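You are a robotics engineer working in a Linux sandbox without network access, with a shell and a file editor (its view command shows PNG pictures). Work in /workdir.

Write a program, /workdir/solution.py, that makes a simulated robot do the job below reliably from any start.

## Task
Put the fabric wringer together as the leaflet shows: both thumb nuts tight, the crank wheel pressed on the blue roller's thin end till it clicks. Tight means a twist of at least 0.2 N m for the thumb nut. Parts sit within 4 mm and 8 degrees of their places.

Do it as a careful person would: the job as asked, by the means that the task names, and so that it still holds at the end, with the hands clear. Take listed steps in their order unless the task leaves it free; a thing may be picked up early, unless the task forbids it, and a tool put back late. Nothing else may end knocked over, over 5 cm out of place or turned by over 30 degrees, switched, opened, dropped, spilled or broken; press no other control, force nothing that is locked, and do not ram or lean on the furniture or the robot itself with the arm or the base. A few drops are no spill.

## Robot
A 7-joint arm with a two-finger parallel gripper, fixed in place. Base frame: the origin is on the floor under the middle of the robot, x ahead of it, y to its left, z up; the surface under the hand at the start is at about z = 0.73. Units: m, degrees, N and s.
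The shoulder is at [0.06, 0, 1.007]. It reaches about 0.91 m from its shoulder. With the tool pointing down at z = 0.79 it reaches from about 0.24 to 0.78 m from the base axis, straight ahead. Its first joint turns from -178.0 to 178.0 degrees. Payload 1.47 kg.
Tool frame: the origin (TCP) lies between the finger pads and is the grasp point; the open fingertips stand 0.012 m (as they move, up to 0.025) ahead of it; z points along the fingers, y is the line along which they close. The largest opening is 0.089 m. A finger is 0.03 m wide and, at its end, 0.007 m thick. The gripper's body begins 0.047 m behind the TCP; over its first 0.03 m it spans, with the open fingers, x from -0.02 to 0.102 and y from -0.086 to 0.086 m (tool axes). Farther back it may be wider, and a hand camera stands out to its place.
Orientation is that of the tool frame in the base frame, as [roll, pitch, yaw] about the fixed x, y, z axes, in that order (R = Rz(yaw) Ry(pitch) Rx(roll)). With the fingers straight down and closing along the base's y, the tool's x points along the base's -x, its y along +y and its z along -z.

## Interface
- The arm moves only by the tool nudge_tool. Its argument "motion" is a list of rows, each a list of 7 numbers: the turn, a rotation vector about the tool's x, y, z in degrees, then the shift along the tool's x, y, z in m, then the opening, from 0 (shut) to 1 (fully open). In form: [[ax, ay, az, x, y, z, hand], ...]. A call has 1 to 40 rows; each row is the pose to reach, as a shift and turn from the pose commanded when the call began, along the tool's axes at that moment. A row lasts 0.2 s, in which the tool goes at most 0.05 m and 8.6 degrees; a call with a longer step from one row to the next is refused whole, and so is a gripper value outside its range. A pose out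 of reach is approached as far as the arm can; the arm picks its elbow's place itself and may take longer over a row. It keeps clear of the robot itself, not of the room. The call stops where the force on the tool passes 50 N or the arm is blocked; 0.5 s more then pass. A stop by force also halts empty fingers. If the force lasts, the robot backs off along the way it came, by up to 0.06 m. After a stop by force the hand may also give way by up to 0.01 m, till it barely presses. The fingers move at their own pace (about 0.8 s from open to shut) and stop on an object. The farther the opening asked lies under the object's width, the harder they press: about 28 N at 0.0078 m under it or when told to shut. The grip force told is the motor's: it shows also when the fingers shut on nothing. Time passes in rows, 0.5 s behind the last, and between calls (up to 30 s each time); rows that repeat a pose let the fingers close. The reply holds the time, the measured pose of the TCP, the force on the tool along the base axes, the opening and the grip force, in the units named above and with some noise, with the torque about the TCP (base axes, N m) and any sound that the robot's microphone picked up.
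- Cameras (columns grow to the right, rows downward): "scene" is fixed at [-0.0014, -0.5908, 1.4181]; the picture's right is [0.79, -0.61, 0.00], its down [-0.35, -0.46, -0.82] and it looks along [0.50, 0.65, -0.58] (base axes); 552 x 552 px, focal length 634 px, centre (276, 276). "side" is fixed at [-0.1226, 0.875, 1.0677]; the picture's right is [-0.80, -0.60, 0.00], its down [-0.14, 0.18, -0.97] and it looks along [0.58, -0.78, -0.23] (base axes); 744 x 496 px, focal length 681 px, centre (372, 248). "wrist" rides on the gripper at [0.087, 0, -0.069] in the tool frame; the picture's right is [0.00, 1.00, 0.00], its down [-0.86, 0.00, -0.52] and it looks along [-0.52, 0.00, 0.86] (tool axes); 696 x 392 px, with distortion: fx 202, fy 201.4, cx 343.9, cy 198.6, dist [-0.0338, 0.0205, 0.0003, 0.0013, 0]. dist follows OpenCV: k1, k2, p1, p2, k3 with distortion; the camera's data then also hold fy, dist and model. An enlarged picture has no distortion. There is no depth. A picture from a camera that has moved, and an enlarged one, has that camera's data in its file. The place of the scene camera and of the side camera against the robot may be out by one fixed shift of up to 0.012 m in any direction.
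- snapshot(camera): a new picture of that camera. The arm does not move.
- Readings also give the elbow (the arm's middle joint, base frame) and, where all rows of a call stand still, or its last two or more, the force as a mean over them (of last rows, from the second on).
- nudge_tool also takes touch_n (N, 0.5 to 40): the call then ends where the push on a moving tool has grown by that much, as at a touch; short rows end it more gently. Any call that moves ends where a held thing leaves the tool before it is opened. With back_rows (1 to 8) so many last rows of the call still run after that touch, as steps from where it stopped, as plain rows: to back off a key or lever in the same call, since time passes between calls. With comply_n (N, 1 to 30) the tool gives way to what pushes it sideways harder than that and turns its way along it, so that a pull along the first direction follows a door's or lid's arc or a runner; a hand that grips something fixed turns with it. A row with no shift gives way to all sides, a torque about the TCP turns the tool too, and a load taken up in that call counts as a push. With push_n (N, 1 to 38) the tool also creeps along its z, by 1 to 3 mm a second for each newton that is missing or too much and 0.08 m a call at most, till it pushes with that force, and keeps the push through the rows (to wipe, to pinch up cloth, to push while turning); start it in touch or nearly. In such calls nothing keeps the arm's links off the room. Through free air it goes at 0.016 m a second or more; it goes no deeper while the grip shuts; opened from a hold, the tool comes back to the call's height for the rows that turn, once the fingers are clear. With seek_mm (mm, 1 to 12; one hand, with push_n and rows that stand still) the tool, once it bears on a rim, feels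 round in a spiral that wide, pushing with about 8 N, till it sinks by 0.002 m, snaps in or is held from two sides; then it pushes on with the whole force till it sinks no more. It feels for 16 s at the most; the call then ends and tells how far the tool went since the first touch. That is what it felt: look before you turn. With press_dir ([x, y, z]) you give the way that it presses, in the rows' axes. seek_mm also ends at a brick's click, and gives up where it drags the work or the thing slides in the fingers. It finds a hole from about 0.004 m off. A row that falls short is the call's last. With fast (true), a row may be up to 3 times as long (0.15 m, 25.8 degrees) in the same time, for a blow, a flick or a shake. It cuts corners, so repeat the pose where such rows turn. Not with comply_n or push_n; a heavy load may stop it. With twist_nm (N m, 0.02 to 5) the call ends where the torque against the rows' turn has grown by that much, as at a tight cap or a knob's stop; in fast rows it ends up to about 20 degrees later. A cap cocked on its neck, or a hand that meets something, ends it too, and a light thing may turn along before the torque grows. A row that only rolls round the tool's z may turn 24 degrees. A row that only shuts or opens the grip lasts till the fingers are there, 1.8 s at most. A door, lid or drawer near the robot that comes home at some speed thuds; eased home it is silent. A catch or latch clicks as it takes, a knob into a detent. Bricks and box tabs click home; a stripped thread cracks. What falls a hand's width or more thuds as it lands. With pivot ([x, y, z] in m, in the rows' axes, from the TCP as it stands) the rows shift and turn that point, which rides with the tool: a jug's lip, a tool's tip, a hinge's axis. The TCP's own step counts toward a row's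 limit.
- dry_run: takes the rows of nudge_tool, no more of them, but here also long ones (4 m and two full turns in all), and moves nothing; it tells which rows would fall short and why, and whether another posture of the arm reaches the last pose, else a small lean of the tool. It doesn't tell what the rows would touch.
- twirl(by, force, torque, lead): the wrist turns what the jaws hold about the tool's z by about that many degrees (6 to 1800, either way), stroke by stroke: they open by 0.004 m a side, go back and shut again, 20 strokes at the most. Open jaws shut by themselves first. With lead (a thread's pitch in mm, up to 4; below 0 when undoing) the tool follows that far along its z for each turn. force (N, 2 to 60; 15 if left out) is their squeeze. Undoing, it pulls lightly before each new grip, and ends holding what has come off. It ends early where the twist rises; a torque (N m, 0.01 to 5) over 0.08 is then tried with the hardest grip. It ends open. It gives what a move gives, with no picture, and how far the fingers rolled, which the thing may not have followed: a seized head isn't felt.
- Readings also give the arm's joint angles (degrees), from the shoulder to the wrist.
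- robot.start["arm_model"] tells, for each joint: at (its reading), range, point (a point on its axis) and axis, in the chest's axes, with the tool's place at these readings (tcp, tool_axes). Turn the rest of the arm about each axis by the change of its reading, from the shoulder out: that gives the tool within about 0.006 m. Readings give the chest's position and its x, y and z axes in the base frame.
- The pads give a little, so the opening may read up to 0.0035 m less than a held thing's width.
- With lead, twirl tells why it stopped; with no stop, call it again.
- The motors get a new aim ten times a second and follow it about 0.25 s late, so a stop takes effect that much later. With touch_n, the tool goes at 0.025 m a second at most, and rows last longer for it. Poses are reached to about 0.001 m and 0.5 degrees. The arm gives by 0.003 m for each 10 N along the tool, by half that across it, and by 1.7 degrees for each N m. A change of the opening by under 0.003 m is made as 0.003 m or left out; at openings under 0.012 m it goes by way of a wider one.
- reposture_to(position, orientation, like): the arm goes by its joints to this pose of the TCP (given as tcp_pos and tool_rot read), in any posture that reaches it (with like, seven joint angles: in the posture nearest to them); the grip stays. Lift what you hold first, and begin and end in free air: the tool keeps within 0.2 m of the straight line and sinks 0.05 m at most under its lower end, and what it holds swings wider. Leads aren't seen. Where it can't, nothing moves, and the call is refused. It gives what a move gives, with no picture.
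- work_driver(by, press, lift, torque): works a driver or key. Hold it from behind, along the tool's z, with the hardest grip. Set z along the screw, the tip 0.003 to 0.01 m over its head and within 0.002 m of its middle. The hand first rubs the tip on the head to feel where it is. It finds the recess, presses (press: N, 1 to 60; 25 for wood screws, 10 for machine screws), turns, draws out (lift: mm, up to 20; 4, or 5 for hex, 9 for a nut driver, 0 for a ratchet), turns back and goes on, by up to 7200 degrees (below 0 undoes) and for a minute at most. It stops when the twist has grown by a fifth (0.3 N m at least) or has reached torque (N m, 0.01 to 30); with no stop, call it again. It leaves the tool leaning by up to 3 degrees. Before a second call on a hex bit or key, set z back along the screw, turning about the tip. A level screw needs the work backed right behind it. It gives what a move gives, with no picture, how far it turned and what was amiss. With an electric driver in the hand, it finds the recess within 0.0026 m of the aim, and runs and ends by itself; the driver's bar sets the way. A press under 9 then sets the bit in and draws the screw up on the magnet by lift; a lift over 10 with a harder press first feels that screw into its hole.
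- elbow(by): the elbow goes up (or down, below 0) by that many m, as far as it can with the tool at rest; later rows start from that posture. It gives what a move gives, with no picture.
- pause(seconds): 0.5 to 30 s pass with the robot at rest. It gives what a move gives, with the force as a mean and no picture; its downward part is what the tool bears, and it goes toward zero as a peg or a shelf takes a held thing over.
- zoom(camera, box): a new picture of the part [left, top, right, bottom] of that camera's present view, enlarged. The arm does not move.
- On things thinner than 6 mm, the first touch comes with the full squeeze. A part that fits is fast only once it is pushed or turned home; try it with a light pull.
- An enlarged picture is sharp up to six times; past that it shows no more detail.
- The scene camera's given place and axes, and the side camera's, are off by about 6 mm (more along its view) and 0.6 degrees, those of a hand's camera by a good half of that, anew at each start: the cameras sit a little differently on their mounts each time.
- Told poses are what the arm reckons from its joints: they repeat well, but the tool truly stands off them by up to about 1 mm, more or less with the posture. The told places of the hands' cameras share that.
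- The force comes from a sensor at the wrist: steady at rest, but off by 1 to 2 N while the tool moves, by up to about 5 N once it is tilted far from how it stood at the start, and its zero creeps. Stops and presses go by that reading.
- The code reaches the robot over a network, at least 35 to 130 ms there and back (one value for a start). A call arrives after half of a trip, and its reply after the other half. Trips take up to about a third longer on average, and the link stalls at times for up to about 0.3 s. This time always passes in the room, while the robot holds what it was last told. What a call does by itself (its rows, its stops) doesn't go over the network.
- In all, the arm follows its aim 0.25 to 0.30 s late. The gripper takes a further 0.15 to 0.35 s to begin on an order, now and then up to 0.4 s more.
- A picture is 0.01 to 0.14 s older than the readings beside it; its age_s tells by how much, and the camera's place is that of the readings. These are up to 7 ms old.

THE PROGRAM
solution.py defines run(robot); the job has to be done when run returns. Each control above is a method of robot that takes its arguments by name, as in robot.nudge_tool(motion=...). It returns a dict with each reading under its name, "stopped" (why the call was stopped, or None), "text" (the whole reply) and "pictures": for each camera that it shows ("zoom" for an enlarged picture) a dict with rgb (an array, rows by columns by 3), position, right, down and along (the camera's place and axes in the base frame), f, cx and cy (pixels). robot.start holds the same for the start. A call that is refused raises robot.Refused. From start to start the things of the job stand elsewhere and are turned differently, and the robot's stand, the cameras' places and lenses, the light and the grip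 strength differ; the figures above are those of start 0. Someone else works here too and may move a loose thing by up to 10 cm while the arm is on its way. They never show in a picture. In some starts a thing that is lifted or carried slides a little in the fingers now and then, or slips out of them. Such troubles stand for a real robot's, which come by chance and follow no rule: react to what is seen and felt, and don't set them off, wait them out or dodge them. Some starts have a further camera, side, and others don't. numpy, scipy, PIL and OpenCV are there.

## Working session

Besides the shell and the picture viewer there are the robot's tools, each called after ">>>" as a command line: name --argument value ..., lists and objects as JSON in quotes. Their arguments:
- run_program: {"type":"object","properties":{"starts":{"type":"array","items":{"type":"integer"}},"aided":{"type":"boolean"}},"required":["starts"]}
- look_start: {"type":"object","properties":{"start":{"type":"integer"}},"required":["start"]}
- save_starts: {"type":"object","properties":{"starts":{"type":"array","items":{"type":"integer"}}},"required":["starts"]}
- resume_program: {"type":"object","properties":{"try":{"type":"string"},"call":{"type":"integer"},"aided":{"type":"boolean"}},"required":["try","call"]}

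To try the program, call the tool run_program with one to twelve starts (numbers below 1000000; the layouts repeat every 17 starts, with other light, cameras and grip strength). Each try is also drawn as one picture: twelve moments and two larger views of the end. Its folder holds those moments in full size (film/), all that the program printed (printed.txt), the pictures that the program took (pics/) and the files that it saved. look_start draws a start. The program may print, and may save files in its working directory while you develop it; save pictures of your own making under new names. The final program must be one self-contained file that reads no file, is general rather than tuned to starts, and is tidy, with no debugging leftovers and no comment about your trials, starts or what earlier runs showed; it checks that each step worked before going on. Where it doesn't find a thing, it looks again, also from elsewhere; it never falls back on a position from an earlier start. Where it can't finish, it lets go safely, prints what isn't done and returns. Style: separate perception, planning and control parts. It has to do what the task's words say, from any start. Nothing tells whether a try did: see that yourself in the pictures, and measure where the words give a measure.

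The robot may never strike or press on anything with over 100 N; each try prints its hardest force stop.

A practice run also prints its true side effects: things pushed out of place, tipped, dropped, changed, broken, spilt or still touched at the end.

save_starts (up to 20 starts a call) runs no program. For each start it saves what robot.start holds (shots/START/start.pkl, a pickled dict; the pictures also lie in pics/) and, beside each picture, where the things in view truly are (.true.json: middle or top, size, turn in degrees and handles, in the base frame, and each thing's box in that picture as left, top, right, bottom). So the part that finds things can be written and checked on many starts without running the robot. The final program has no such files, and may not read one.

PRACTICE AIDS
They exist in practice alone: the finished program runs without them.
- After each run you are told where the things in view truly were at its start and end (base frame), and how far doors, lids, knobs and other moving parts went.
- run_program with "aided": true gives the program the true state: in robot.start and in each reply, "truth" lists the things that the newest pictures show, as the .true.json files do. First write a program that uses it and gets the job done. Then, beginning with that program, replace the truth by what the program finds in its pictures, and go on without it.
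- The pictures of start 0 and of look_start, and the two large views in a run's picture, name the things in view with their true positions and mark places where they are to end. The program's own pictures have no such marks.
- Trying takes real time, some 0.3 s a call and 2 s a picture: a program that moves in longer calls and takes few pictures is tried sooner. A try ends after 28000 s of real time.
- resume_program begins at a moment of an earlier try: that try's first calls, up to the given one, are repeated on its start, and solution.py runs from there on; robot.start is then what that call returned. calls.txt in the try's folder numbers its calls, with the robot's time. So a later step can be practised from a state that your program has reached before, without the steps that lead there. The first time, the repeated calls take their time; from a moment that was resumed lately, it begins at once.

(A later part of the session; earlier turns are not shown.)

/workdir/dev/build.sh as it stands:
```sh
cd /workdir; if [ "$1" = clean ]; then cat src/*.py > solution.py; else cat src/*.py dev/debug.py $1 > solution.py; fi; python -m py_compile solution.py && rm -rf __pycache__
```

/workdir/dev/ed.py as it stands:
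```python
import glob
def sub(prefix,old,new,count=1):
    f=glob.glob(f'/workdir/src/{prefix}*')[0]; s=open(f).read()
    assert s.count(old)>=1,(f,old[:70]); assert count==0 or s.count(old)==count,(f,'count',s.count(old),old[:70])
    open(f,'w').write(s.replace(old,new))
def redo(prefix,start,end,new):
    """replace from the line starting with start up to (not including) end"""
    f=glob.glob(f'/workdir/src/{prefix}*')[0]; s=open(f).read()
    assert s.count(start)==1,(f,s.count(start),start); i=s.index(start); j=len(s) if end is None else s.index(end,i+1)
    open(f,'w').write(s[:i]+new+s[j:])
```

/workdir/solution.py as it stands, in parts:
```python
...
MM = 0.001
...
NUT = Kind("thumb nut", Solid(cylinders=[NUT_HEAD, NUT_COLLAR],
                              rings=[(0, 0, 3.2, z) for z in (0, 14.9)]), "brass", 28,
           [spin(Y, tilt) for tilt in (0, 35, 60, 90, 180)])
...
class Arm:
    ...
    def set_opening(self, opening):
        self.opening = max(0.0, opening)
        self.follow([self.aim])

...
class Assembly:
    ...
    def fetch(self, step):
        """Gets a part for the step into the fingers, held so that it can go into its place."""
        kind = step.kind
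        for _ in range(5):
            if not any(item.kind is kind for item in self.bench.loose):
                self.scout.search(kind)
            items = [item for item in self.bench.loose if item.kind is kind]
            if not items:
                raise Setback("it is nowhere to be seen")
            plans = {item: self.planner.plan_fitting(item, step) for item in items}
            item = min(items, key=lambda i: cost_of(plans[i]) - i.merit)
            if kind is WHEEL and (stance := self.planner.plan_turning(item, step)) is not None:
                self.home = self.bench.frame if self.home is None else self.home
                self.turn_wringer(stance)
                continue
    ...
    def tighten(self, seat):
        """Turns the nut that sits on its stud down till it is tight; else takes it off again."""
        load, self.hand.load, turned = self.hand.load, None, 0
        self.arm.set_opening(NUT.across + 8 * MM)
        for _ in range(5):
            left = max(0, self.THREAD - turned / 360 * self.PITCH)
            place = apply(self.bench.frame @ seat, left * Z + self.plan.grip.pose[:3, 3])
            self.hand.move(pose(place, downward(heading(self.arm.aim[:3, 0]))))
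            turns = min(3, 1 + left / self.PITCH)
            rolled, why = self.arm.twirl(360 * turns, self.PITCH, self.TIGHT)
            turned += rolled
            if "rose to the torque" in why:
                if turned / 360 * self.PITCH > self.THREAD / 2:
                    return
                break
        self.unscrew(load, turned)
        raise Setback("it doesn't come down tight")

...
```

```bash
cd /workdir; cp dev/solution_077.py solution.py; grep -v "feel\|  frame\|  locate\|   text\| dry\|ease" runs/078_start170/log.txt | cut -c1-190 | sed -n '10,200p'
```

```text
44 79s   load pic11 0.81 [-0.1  0.1 -0. ][-0. -0.  0.] true[ 0.8  0.2 -0.1] tilt0 
46 82s   load pic12 0.78 [-0.  0. -0.][ 0. -0.  0.] true[ 0.7 -0.4  0.2] tilt0 
51 90s   push 5 0  at [-25.9   1.3 157.6] F [-0.6 -0.6  4.8] T [-9.  2. -1.] turn [ 0.  -0.2 -0.1] w 0.0561
57 98s  fitted top bar 0.89 None pic13:0.89/0.56 true[0.4 0.7 0.5] tilt0
57 98s  inspect thumb nut
63 105s   way_up 1.0 [0.03, 0.03]
63 105s  confirm thumb nut pic15 [-3.   1.3 19.8][176.1 -33.4   0. ] up -1.0 z 19.6 true[-0.3 -0.2 -5.4] tilt0
63 105s FLIPPING
63 105s NO WAY
63 105s STEP thumb nut 1
63 105s SETBACK the hand can't get at it ['_f', '_skip', 'fit', 'put_in', 'fetch']
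63 105s STEP thumb nut 2
94 171s survey wheel94 spring90 spring89 block86 nut85 roller85 pan82 bearing80 bearing79 block78 rod72 rod69 roller69 nut50
100 181s in wringer nut85[ 273.1 -159.9    7.4]true[2.2 0.  0.1] tilt0 nut50[120.1 -90.8   7.5]true[-0.7 -0.5 -0. ] tilt0
106 189s   way_up 1.0 [0.11, 0.04]
106 189s  confirm thumb nut pic29 [ 2.5  0.4 20.9][168.   63.6  -0. ] up -1.0 z 20.2 true[-0.3 -0.3 -5.9] tilt0
106 189s SETBACK the hand can't get at it ['_f', '_skip', 'fit', 'put_in', 'fetch']
106 189s STEP thumb nut 3
112 204s   way_up 1.0 [0.1, 0.05]
112 204s  confirm thumb nut pic31 [ 0.3 -0.1 20.4][ 112.  -140.2    0. ] up -1.0 z 19.8 true[-0.9 -0.3 -5.5] tilt0
119 224s   way_up 1.0 [0.02, 0.02]
119 224s  confirm thumb nut pic33 [0.6 0.1 0.6][0. 0. 0.] up -1.0 z 19.2 true[-0.7  0.2 -5. ] tilt0
119 224s  pick thumb nut cost 7.7 tilt 58 32 drop 0 open 44 [ -60.   16.   18.  137.   47.   71. -152.]
125 233s   load pic34 0.73 [0.1 0.1 0. ][ 0.  -0.   0.1] true[-3.3 -0.1  2.3] tilt0 hold 0.73
126 235s  set_down [ 350.4 -124.3  752.8]
136 254s  inspect thumb nut
142 260s  confirm thumb nut pic37 [ 0.4 -0.1 -0.9][ 0.  -0.8 -0. ] up 0.0 z 13.7 true[ 5.   0.6 -0.9] tilt90
149 272s  confirm thumb nut pic39 [-0.5  0.1  0.2][-0.  -0.1  0. ] up -0.0 z 13.6 true[ 4.8  0.1 -0.8] tilt90
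149 272s  pick thumb nut cost 2.6 tilt 32 58 drop 0 open 44 [-44.  18.  31. 119. -16.  78.  -4.]
155 280s   load pic40 0.82 [0.3 0.2 0.1][0. 0. 0.] true[ 4.3 -0.1 -2. ] tilt90 hold 0.87
156 282s  set_down [403.9 -88.1 739.2]
171 306s   way_up -1.0 [0.6, 0.63]
171 306s  confirm thumb nut pic43 [-1.2  0.4 -5.3][0. 0. 0.] up 1.0 z -5.3 true[ 0.3 -0.3  4.6] tilt180
171 306s  pick thumb nut cost 0.3 tilt 0 0 drop 0 open 44 [-66. -16.  53. 150.  19.  41. -19.]
177 314s   load pic44 0.95 [ 0.1  0.  -0. ][ 0.1 -0.  -0. ] true[ 0.2  0.4 -5.6] tilt180 hold 0.95
191 392s   twirl (1050.0, '') [105.1  17.9 181.2]
193 453s   twirl (900.0, '') [104.9  16.7 181.1]
195 502s   twirl (570.0, '') [104.9  17.2 181.2]
197 533s   twirl (360.0, '') [104.6  17.5 181. ]
199 562s   twirl (360.0, '') [104.8  16.9 181.1]
199 562s UNSCREW 3240.0 0.0213
201 565s  set_down [402.7 -87.7 733.9]
203 569s SETBACK the part left the fingers ['_f', '_skip', 'fit', 'put_in', '_tt', 'tighten', '_u', 'unscrew', 'set_down', 'travel', 'move']
204 570s STEP thumb nut 4
235 625s survey wheel95 spring92 spring90 nut88 block87 roller85 bearing84 pan82 bearing80 block79 rod72 rod69 roller69 nut50
241 634s in wringer nut88[193.3 -97.    7.2]true[ 1.8  4.2 -0.4] tilt180 nut50[ 272.9 -156.1    7. ]true[-0.7  0.2 -0.1] tilt0
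247 641s   way_up -1.0 [0.44, 0.65]
247 641s  confirm thumb nut pic60 [ 1.6  4.5 15.2][-149.8  -98.7   -0. ] up -1.0 z 14.9 true[ 0.3 -0.4 -0.7] tilt180
255 658s  drag thumb nut [-34.6  20.    0. ]
261 663s   way_up 1.0 [0.11, 0.04]
261 663s  confirm thumb nut pic62 [0.4 1.1 0.6][ 0.6 -0.3  0. ] up 1.0 z 0.0 true[-0.  -0.4 -0.7] tilt0
261 663s  pick thumb nut cost 0.3 tilt 0 0 drop 0 open 44 [-66. -17.  36. 155.  15.  40.  -2.]
267 670s   load pic63 0.98 [-0.1 -0.2 -0.1][ 0. -0. -0.] true[ 0.5 -0.7  0.8] tilt0 hold 0.98
275 679s   load pic64 0.45 [-0.1  0.1 -0.1][ 0.  0. -0.] true[0.  0.2 0.3] tilt0 
277 681s   load pic65 0.96 [-0.2  0.2 -0.1][ 0.  0. -0.] true[ 0.1 -0.2  0.7] tilt0 
281 694s   ! nudge_tool stopped in row 4: it sank and bears again, or is held from two sides; the commanded pose is now the measured one
281 694s   push 7 0.004  in row 4: it sank and bears again, or is held from two sides; the commanded pose is now the measured one at [105.   15.1 177.9] F [-1.  -0.7  6.4] T [ 3. -1.  0.] tu
284 761s   twirl (1050.0, '') [105.   17.7 178.8]
286 824s   twirl (900.0, '') [105.1  17.6 174. ]
288 861s   ! twirl the twist at the wrist rose to the torque asked for
288 861s   twirl (219.0, 'the twist at the wrist rose to the torque asked for') [104.9  17.8 172.4]
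294 866s  fitted thumb nut 0.89 None pic66:0.89/0.90 true[-0.  -0.4 -0.3] tilt0
294 866s STEP thumb nut 1
294 866s  inspect thumb nut
300 872s   way_up -1.0 [0.47, 0.71]
300 872s  confirm thumb nut pic68 [-1.5 16.1  0. ][0. 0. 0.] up -1.0 z 14.9 true[ 0.1  0.3 -0.7] tilt180
306 884s   way_up -1.0 [0.64, 0.63]
306 884s  confirm thumb nut pic70 [-0.6  0.9 -0. ][0. 0. 0.] up -1.0 z 14.9 true[-0.5  1.2 -0.7] tilt180
306 884s  pick thumb nut cost 7.4 tilt 58 32 drop 0 open 44 [ -31.   30.  -14.  114.   38.   92. -162.]
312 892s   load pic71 0.86 [-0.2  0.4  0. ][0.  0.  0.1] true[ 1.3 -0.3  0.9] tilt180 hold 0.86
313 894s  set_down [ 350.4 -124.3  752.8]
317 904s   load pic72 0.88 [-1.3 -0.1  1.5][0.  3.5 0.1] true[ 1.8  0.2 -0.7] tilt90 SLID
323 913s  inspect thumb nut
329 919s  confirm thumb nut pic74 [-3.2 -0.1 -2.3][-0.   1.2  0. ] up -0.0 z 13.7 true[ 0.4  0.3 -0.9] tilt90
336 931s  confirm thumb nut pic76 [-0.4  0.1  1.4][-0.  -0.6  0. ] up -0.0 z 13.6 true[-1.  -0.1 -0.8] tilt90
336 931s  pick thumb nut cost 2.5 tilt 32 58 drop 0 open 44 [-19.  15.   4. 120.  -9.  76.  -9.]
342 939s   load pic77 0.86 [0.3 0.  0.1][0.  0.  0.1] true[-0.7  0.3  1.1] tilt90 hold 0.95
343 940s  set_down [403.9 -88.1 739.2]
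346 947s   load pic78 0.9 [-0.1 -0.2 -0. ][ 0. -0.  0.] true[-0.6  0.1  1.6] tilt0 
358 965s   way_up 1.0 [0.0, 0.03]
358 965s  confirm thumb nut pic80 [-0.   0.7  0. ][0. 0. 0.] up 1.0 z 0.0 true[ 0.1  0.4 -0.7] tilt0
358 965s  pick thumb nut cost 0.3 tilt 0 0 drop 0 open 44 [-33. -10.  20. 150.   5.  39.  -8.]
364 972s   load pic81 0.97 [-0.5 -0.  -0. ][-0.  -0.1 -0. ] true[ 0.5 -0.5 -0.3] tilt0 hold 0.96
370 982s   load pic82 0.95 [-0.1 -0.2 -0. ][-0.  0.  0.] true[ 1.2  0.5 -0.3] tilt0 
372 983s   load pic83 0.92 [0.1 0.1 0.1][-0. -0. -0.] true[ 0.8 -0.1  0. ] tilt0 
376 991s   ! nudge_tool stopped in row 4: it sank and bears again, or is held from two sides; the commanded pose is now the measured one
376 991s   push 7 0.004  in row 4: it sank and bears again, or is held from two sides; the commanded pose is now the measured one at [-104.5  -18.1  178.6] F [-0.1 -0.8  4.4] T [ 6.  0. -1.]
379 1058s   twirl (1050.0, '') [-104.6  -17.9  177.2]
381 1120s   twirl (900.0, '') [-104.4  -18.   174.6]
383 1157s   ! twirl the twist at the wrist rose to the torque asked for
383 1157s   twirl (219.0, 'the twist at the wrist rose to the torque asked for') [-104.8  -17.8  174.7]
383 1157s UNSCREW 2200 0.0393
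384 1231s   twirl (851.0, '') [-104.2  -17.9  177.7]
385 1294s   twirl (710.0, '') [-104.4  -18.   179.7]
386 1377s   twirl (778.0, '') [-104.7  -18.2  182. ]
387 1452s   twirl (306.0, '') [-104.2  -19.2  184.4]
388 1486s   ! twirl it has come off its thread and is still held
388 1486s   twirl (410.0, 'it has come off its thread and is still held') [-104.   -19.2  189.3]
390 1489s  set_down [403.9 -87.4 739.2]
394 1497s   load pic84 0.96 [0.3 0.2 4.4][-0.1  0.5 -0. ] true[ 0.4 -0.3  0.1] tilt1 SLID
400 1507s UNSCREWED None 0.0339
400 1507s SETBACK forced ['_f', '_skip', 'fit', 'put_in', '_tt']
400 1507s STEP thumb nut 2
406 1512s   way_up 1.0 [0.0, 0.03]
406 1512s  confirm thumb nut pic86 [-1.2 -0.3  0. ][0. 0. 0.] up 1.0 z 0.0 true[-0.2  0.4 -0.7] tilt0
406 1512s  pick thumb nut cost 0.3 tilt 0 0 drop 0 open 44 [-16. -10.   2. 151.   1.  39.  -5.]
412 1520s   load pic87 0.97 [-0.5 -0.2 -0.2][ 0.  -0.1  0. ] true[ 0.2 -0.  -0.2] tilt0 hold 0.99
418 1530s   load pic88 0.97 [0.1 0.3 0. ][-0.  0. -0.] true[ 0.1  0.2 -0. ] tilt0 
420 1531s   load pic89 0.97 [0.  0.2 0. ][-0.  0. -0.] true[ 0.5 -0.3  0.6] tilt0 
424 1540s   ! nudge_tool stopped in row 4: it sank and bears again, or is held from two sides; the commanded pose is now the measured one
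424 1540s   push 7 0.004  in row 4: it sank and bears again, or is held from two sides; the commanded pose is now the measured one at [-104.3  -18.1  178.8] F [-0.2 -0.1  4.8] T [ 5. -4. -1.
427 1607s   twirl (1020.0, '') [-104.   -18.1  177.5]
429 1671s   twirl (910.0, '') [-104.2  -18.4  174.1]
431 1709s   ! twirl the twist at the wrist rose to the torque asked for
431 1709s   twirl (276.0, 'the twist at the wrist rose to the torque asked for') [-104.5  -18.2  172.5]
437 1714s  fitted thumb nut 0.82 None pic90:0.82/0.81 true[-1.1 -1.3 -0.8] tilt0
```

```bash
cd /workdir; awk '$1>=177 && $1<=204' runs/078_start170/log.txt | cut -c1-260; echo; grep -n "twirl\|UNSCR\|SETBACK\|pick\|way_up\|set_down\|NO WAY\|FLIP\|drag" runs/078_start172/log.txt | cut -c1-170
```

```text
177 314s   load pic44 0.95 [ 0.1  0.  -0. ][ 0.1 -0.  -0. ] true[ 0.2  0.4 -5.6] tilt180 hold 0.95
183 321s   frame pic45 0.82 0.85 [ 0.3 -0.4  0.9][ 0.  0. -0.]
185 323s   frame pic46 0.85 0.85 [ 0.2 -0.3 -0.2][ 0.  0. -0.]
188 327s   feel False from [ 0.4 -0.2 -0.7] at [105.4  18.  183.1] off [0.3 0.1 0. ] F [-0.4  0.1  0.5] T [ 0.  0. -1.] w 0.0273
188 327s   ease True 6.0 [ 0.4 -0.1  6.7]
191 392s   twirl (1050.0, '') [105.1  17.9 181.2]
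191 392s    text 0.0213 ['fingers rolled: 1050.0']
193 453s   twirl (900.0, '') [104.9  16.7 181.1]
193 453s    text 0.0213 ['fingers rolled: 900.0']
195 502s   twirl (570.0, '') [104.9  17.2 181.2]
195 502s    text 0.0213 ['fingers rolled: 570.0']
197 533s   twirl (360.0, '') [104.6  17.5 181. ]
197 533s    text 0.0213 ['fingers rolled: 360.0']
199 562s   twirl (360.0, '') [104.8  16.9 181.1]
199 562s    text 0.0213 ['fingers rolled: 360.0']
199 562s UNSCREW 3240.0 0.0213
201 565s   feel False from [0. 0. 0.] at [104.6  17.6 201.3] off [-0.2  0.7  0.2] F [-0.   0.1 -0.2] T [-3.  0. -1.] w 0.0129
201 565s  set_down [402.7 -87.7 733.9]
203 569s SETBACK the part left the fingers ['_f', '_skip', 'fit', 'put_in', '_tt', 'tighten', '_u', 'unscrew', 'set_down', 'travel', 'move']
204 570s STEP thumb nut 4

11:34 67s  pick top bar cost 0.3 tilt 0 0 drop 0 open 72 [ -6.  41.  50.  97. -35.  59. -34.]
25:63 107s   way_up 1.0 [0.16, 0.08]
28:63 107s FLIPPING
29:69 117s   way_up 1.0 [0.07, 0.05]
32:69 117s  pick thumb nut cost 5.7 tilt 58 32 drop 0 open 44 [ -59.   61.   40.   73.    8.   94. -128.]
35:76 126s  set_down [463.9 -77.  753.2]
40:92 152s  pick thumb nut cost 2.3 tilt 32 58 drop 0 open 44 [-38.  27.  15. 105.  12.  76.  31.]
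43:99 161s  set_down [ 470.1 -209.5  739.6]
49:120 200s   way_up -1.0 [0.72, 0.71]
52:126 212s   way_up -1.0 [0.63, 0.63]
55:126 212s  pick thumb nut cost 0.5 tilt 0 0 drop 0 open 44 [-55.  10.  28. 128.  -7.  43.   8.]
58:133 221s  set_down [ 479.3 -159.4  739.6]
61:148 237s   way_up -1.0 [0.56, 0.61]
64:148 237s  pick thumb nut cost 0.3 tilt 0 0 drop 0 open 44 [-50.   8.  30. 131.  -6.  43.   3.]
71:168 321s   twirl (1050.0, '') [106.   17.8 180.1]
73:170 382s   twirl (890.0, '') [105.1  18.2 180. ]
75:172 432s   twirl (580.0, '') [105.4  17.5 180.4]
77:174 462s   twirl (360.0, '') [106.6  17.6 180.3]
79:176 492s   twirl (360.0, '') [106.   18.1 180.2]
81:176 492s UNSCREW 3240.0 0.0208
83:178 494s  set_down [ 478.9 -159.2  735. ]
84:180 498s SETBACK the part left the fingers ['_f', '_skip', 'fit', 'put_in', '_tt', 'tighten', '_u', 'unscrew', 'set_down', 'travel', 'move']
86:187 505s   way_up 1.0 [0.01, 0.05]
89:187 505s  pick thumb nut cost 0.3 tilt 0 0 drop 0 open 44 [ -1.  -7.   2. 148.  -0.  39.   1.]
100:206 601s   twirl (1040.0, '') [105.4  17.3 178.3]
102:208 664s   twirl (900.0, '') [104.4  16.7 174.6]
104:210 702s   ! twirl the twist at the wrist rose to the torque asked for
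105:210 702s   twirl (252.0, 'the twist at the wrist rose to the torque asked for') [105.   16.8 172.7]
112:225 718s   way_up -1.0 [0.74, 0.57]
115:231 728s   way_up -1.0 [0.67, 0.67]
118:231 728s  pick thumb nut cost 5.8 tilt 58 32 drop 0 open 44 [ -34.   29.  -20.  118.   61.   82. -151.]
121:238 737s  set_down [481.1 -97.2 753.2]
130:260 769s  pick thumb nut cost 2.3 tilt 32 58 drop 0 open 44 [  2.  35. -35.  98.  33.  86.  15.]
133:267 777s  set_down [ 470.1 -209.5  739.6]
137:282 802s   way_up 1.0 [0.04, 0.06]
140:282 802s  pick thumb nut cost 0.5 tilt 0 0 drop 0 open 44 [  6.  10. -33. 129.   8.  43.  -3.]
144:294 818s  set_down [ 470.  -208.5  739.6]
148:303 834s SETBACK it has slid in the fingers ['_f', '_skip', 'fit', 'put_in', 'line_up', 'aim_at', 'sight', 'watch_load']
150:309 838s   way_up 1.0 [0.04, 0.05]
153:309 838s  pick thumb nut cost 0.5 tilt 0 0 drop 0 open 44 [  6.  10. -33. 129.   8.  43.  -3.]
157:321 854s  set_down [ 469.8 -208.8  739.6]
161:330 869s SETBACK it has slid in the fingers ['_f', '_skip', 'fit', 'put_in', 'line_up', 'aim_at', 'sight', 'watch_load']
163:336 874s   way_up 1.0 [0.07, 0.08]
166:336 874s  pick thumb nut cost 0.5 tilt 0 0 drop 0 open 44 [  4.  10. -31. 129.   7.  43.  -2.]
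177:357 972s   twirl (1060.0, '') [-105.2  -17.8  177. ]
179:359 1036s   twirl (900.0, '') [-104.7  -17.6  174. ]
181:361 1072s   ! twirl the twist at the wrist rose to the torque asked for
182:361 1072s   twirl (212.0, 'the twist at the wrist rose to the torque asked for') [-105.1  -17.8  172.5]
184:361 1072s UNSCREW 2200 0.04
185:362 1135s   twirl (741.0, '') [-104.   -18.   175.5]
187:363 1198s   twirl (720.0, '') [-104.   -17.5  177.6]
189:364 1262s   twirl (720.0, '') [-104.1  -17.4  179.7]
191:365 1329s   twirl (468.0, '') [-105.   -17.3  181.8]
193:366 1337s   ! twirl it has come off its thread and is still held
194:366 1337s   twirl (120.0, 'it has come off its thread and is still held') [-104.9  -17.3  187.2]
197:368 1340s  set_down [ 469.9 -208.7  739.6]
201:378 1357s UNSCREWED None 0.0347
202:378 1357s SETBACK forced ['_f', '_skip', 'fit', 'put_in', '_tt']
204:384 1362s   way_up 1.0 [0.02, 0.05]
207:384 1362s  pick thumb nut cost 0.5 tilt 0 0 drop 0 open 44 [-17.   8. -10. 129.   2.  42.   1.]
218:407 1459s   twirl (1080.0, '') [-103.8  -16.8  176.4]
220:409 1522s   twirl (910.0, '') [-103.7  -16.6  173.1]
222:411 1559s   ! twirl the twist at the wrist rose to the torque asked for
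223:411 1559s   twirl (205.0, 'the twist at the wrist rose to the torque asked for') [-104.4  -16.8  173.7]
```

```bash
cd /workdir; awk '$1>=282 && $1<=356' runs/078_start172/log.txt | grep "load\|confirm" | cut -c1-200; sed -n 130,243p src/34_measure.py | head -70
```

```text
282 802s  confirm thumb nut pic57 [-0.6  0.9  0. ][0. 0. 0.] up 1.0 z 0.0 true[-1.  -0.5 -1.1] tilt0
288 810s   load pic58 0.98 [-0.3 -0.   0. ][ 0.  -0.1 -0. ] true[0.2 1.3 0.1] tilt0 hold 0.98
294 818s   load pic59 0.95 [-0.8  0.2  3.9][ 0.  -0.9  0. ] true[1.6 1.2 0. ] tilt0 SLID
297 824s   load pic60 0.96 [-0.  -0.1  3. ][-0.1 -0.6 -0. ] true[ 1.   1.  -0.1] tilt1 SLID
303 834s SETBACK it has slid in the fingers ['_f', '_skip', 'fit', 'put_in', 'line_up', 'aim_at', 'sight', 'watch_load']
309 838s  confirm thumb nut pic62 [0.  0.4 0. ][0. 0. 0.] up 1.0 z 0.0 true[-0.8 -1.2 -1.1] tilt0
315 845s   load pic63 0.88 [-0.2  0.4  0. ][ 0. -0.  0.] true[0.2 1.  0. ] tilt0 hold 0.90
321 854s   load pic64 0.94 [-0.8  0.1  3.4][ 0.  -0.4  0. ] true[ 2.   1.4 -0.1] tilt0 SLID
324 859s   load pic65 0.88 [-0.  -0.1  2.4][-0.  -0.4 -0. ] true[0.6 1.2 0.3] tilt1 SLID
330 869s SETBACK it has slid in the fingers ['_f', '_skip', 'fit', 'put_in', 'line_up', 'aim_at', 'sight', 'watch_load']
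336 874s  confirm thumb nut pic67 [-0.  -0.1  0. ][0. 0. 0.] up 1.0 z 0.0 true[-0.9 -1.3 -1.1] tilt0
342 881s   load pic68 0.96 [-0.1  0.2  0. ][0.1 0.  0. ] true[0.  1.1 0. ] tilt0 hold 0.99
348 890s   load pic69 0.91 [-0.1  0.1 -0. ][-0. -0.  0.] true[0.4 0.4 1. ] tilt0 
350 892s   load pic70 0.94 [-0.1  0.3 -0. ][ 0. -0.  0.] true[0.9 1.  0.9] tilt0 

    RESTING, STEADY = (2.5, 0.6, 0.2, 0.3, 0.3, 1), (0.15, 0.3, 0.1, 0, 0, 0.2)
    FREE = (3, 0.3, 3, 0.3, 4, 0.3)

    def __init__(self, load, view, tool, screens):
        self.load = in_fingers(view, load, tool, screens, self.RESTING)
        self.looks = [self.load, in_fingers(view, self.load, tool, screens, self.FREE)]

    def review(self, view, tool, screens):
        """The part as it lies in the fingers now, and whether it had better be gripped anew.

        Of a long part only the slide along its length counts: its end lies under the camera, and
        the rest is felt.  The pan mirrors too much for a picture to tell even that.  The wheel
        finds its way by feel.
        """
        steady = [in_fingers(view, look, tool, screens, self.STEADY) for look in self.looks]
        merit = max(seen.merit for seen in steady)
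        if merit < 0.8 and self.load.kind is not PAN:
            starts = itertools.product((0, 4, -4), (0, 4, -4), (0, -6, 6))
            free = max((in_fingers(view, self.load, tool, screens, self.FREE, s) for s in starts),
                       key=lambda seen: round(seen.merit, 1))
            if free.merit > merit + 0.15:
                if free.kind in LONG_KINDS:
                    slide = (free.middle - self.load.middle) * X
                    return Item(free.kind, shifted(self.load.pose, slide), free.merit), False
                if free.kind is WHEEL:
                    return free if free.merit > 0.8 else steady[0], False
                if min(self._seeming_slide(view, tool, screens, look, free)
                       for look in self.looks) > 1.3 * MM:
                    return free, True
        return steady[0], False

    @staticmethod
    def _seeming_slide(view, tool, screens, before, after):
        """How far the part's edges have moved as the camera sees them."""
        sighting = Sighting.of(view, before.kind.solid, tool @ before.pose, screens=screens)
        points, pixels, normals = sighting.trace()
        moved = view.project(apply(tool @ after.pose, sighting.points)) - pixels
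        return (np.abs((moved * normals).sum(axis=1)) * points[:, 2] / view.focal).max(initial=0)


def frames_near(view, frame):
    """Poses around a former one at which the frame's green shows best, whatever is fitted in it."""
    rim = [(x, e * 50, 14) for e in ENDS for x in range(-90, 31, 12)]
    rim += [(a * 105, e * y, z) for a in ENDS for e in ENDS for y, z in ((33, 75), (45, 64))] * 2
    around = [(x, e * 70, 0) for e in ENDS for x in range(-110, 111, 22)]
    around += [(e * 135, y, 0) for e in ENDS for y in (-50, -30, 30, 50)]
    weights = np.r_[np.full(len(rim), 1 / len(rim)), np.full(len(around), -0.6 / len(around))]
    green = cv2.GaussianBlur(view.colours["green"], (0, 0), 3 * MM * view.scale(frame[:3, 3]))
    shifts = np.array(list(itertools.product(*[range(-120, 121, 5)] * 2, [0]))) * MM
    found = []
    for yaw in range(-45, 46, 3):
        turned = frame @ spin(Z, yaw)
        pixels = view.project(apply(turned, np.array(rim + around) * MM) + shifts[:, None])
        merits = cv2.remap(green, pixels.astype(np.float32), None, cv2.INTER_LINEAR) @ weights
        found.append((merits.max(), shifted(turned, shifts[merits.argmax()])))
    best = [where for _, where in sorted(found, key=lambda f: -f[0])[:3]]
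    return [where @ pose(slide * MM * X) for where in best for slide in (0, -8, 8, -16, 16)]


def frames_under_bar(view, frame):
    """Poses around a former one at which the frame would stand under something like its top bar."""
    bars = long_guesses(view, BAR, view.colours["wood"], (frame @ BAR_SEAT)[:3, 3], 0.55)
    return [Item(BAR, bar).nearest_likeness(frame) @ inverse(BAR_SEAT) for bar in bars]


class HandCamera:
    """Takes enlarged pictures with the wrist camera and learns where it truly sits on the hand."""

    def __init__(self, robot, tool):
```

```bash
cd /workdir/dev; cat > e_84.py <<'E'
from ed import *
sub('70',"""        self.arm.set_opening(NUT.across + 8 * MM)
        for _ in range(5):
            left =""","""        for _ in range(5):
            if self.arm.width < NUT.across + 4 * MM:
                self.arm.set_opening(NUT.across + 8 * MM)
            left =""")
E
python3 e_84.py; cd ..; bash dev/build.sh clean; awk 'length>100{print FILENAME": "FNR": "$0}' solution.py; md5sum solution.py; cp solution.py dev/solution_079.py; rm -rf dev/src_079; cp -r src dev/src_079
```

```text
954dc5475e0fef8c6b8b7a798cdce32a  solution.py
```

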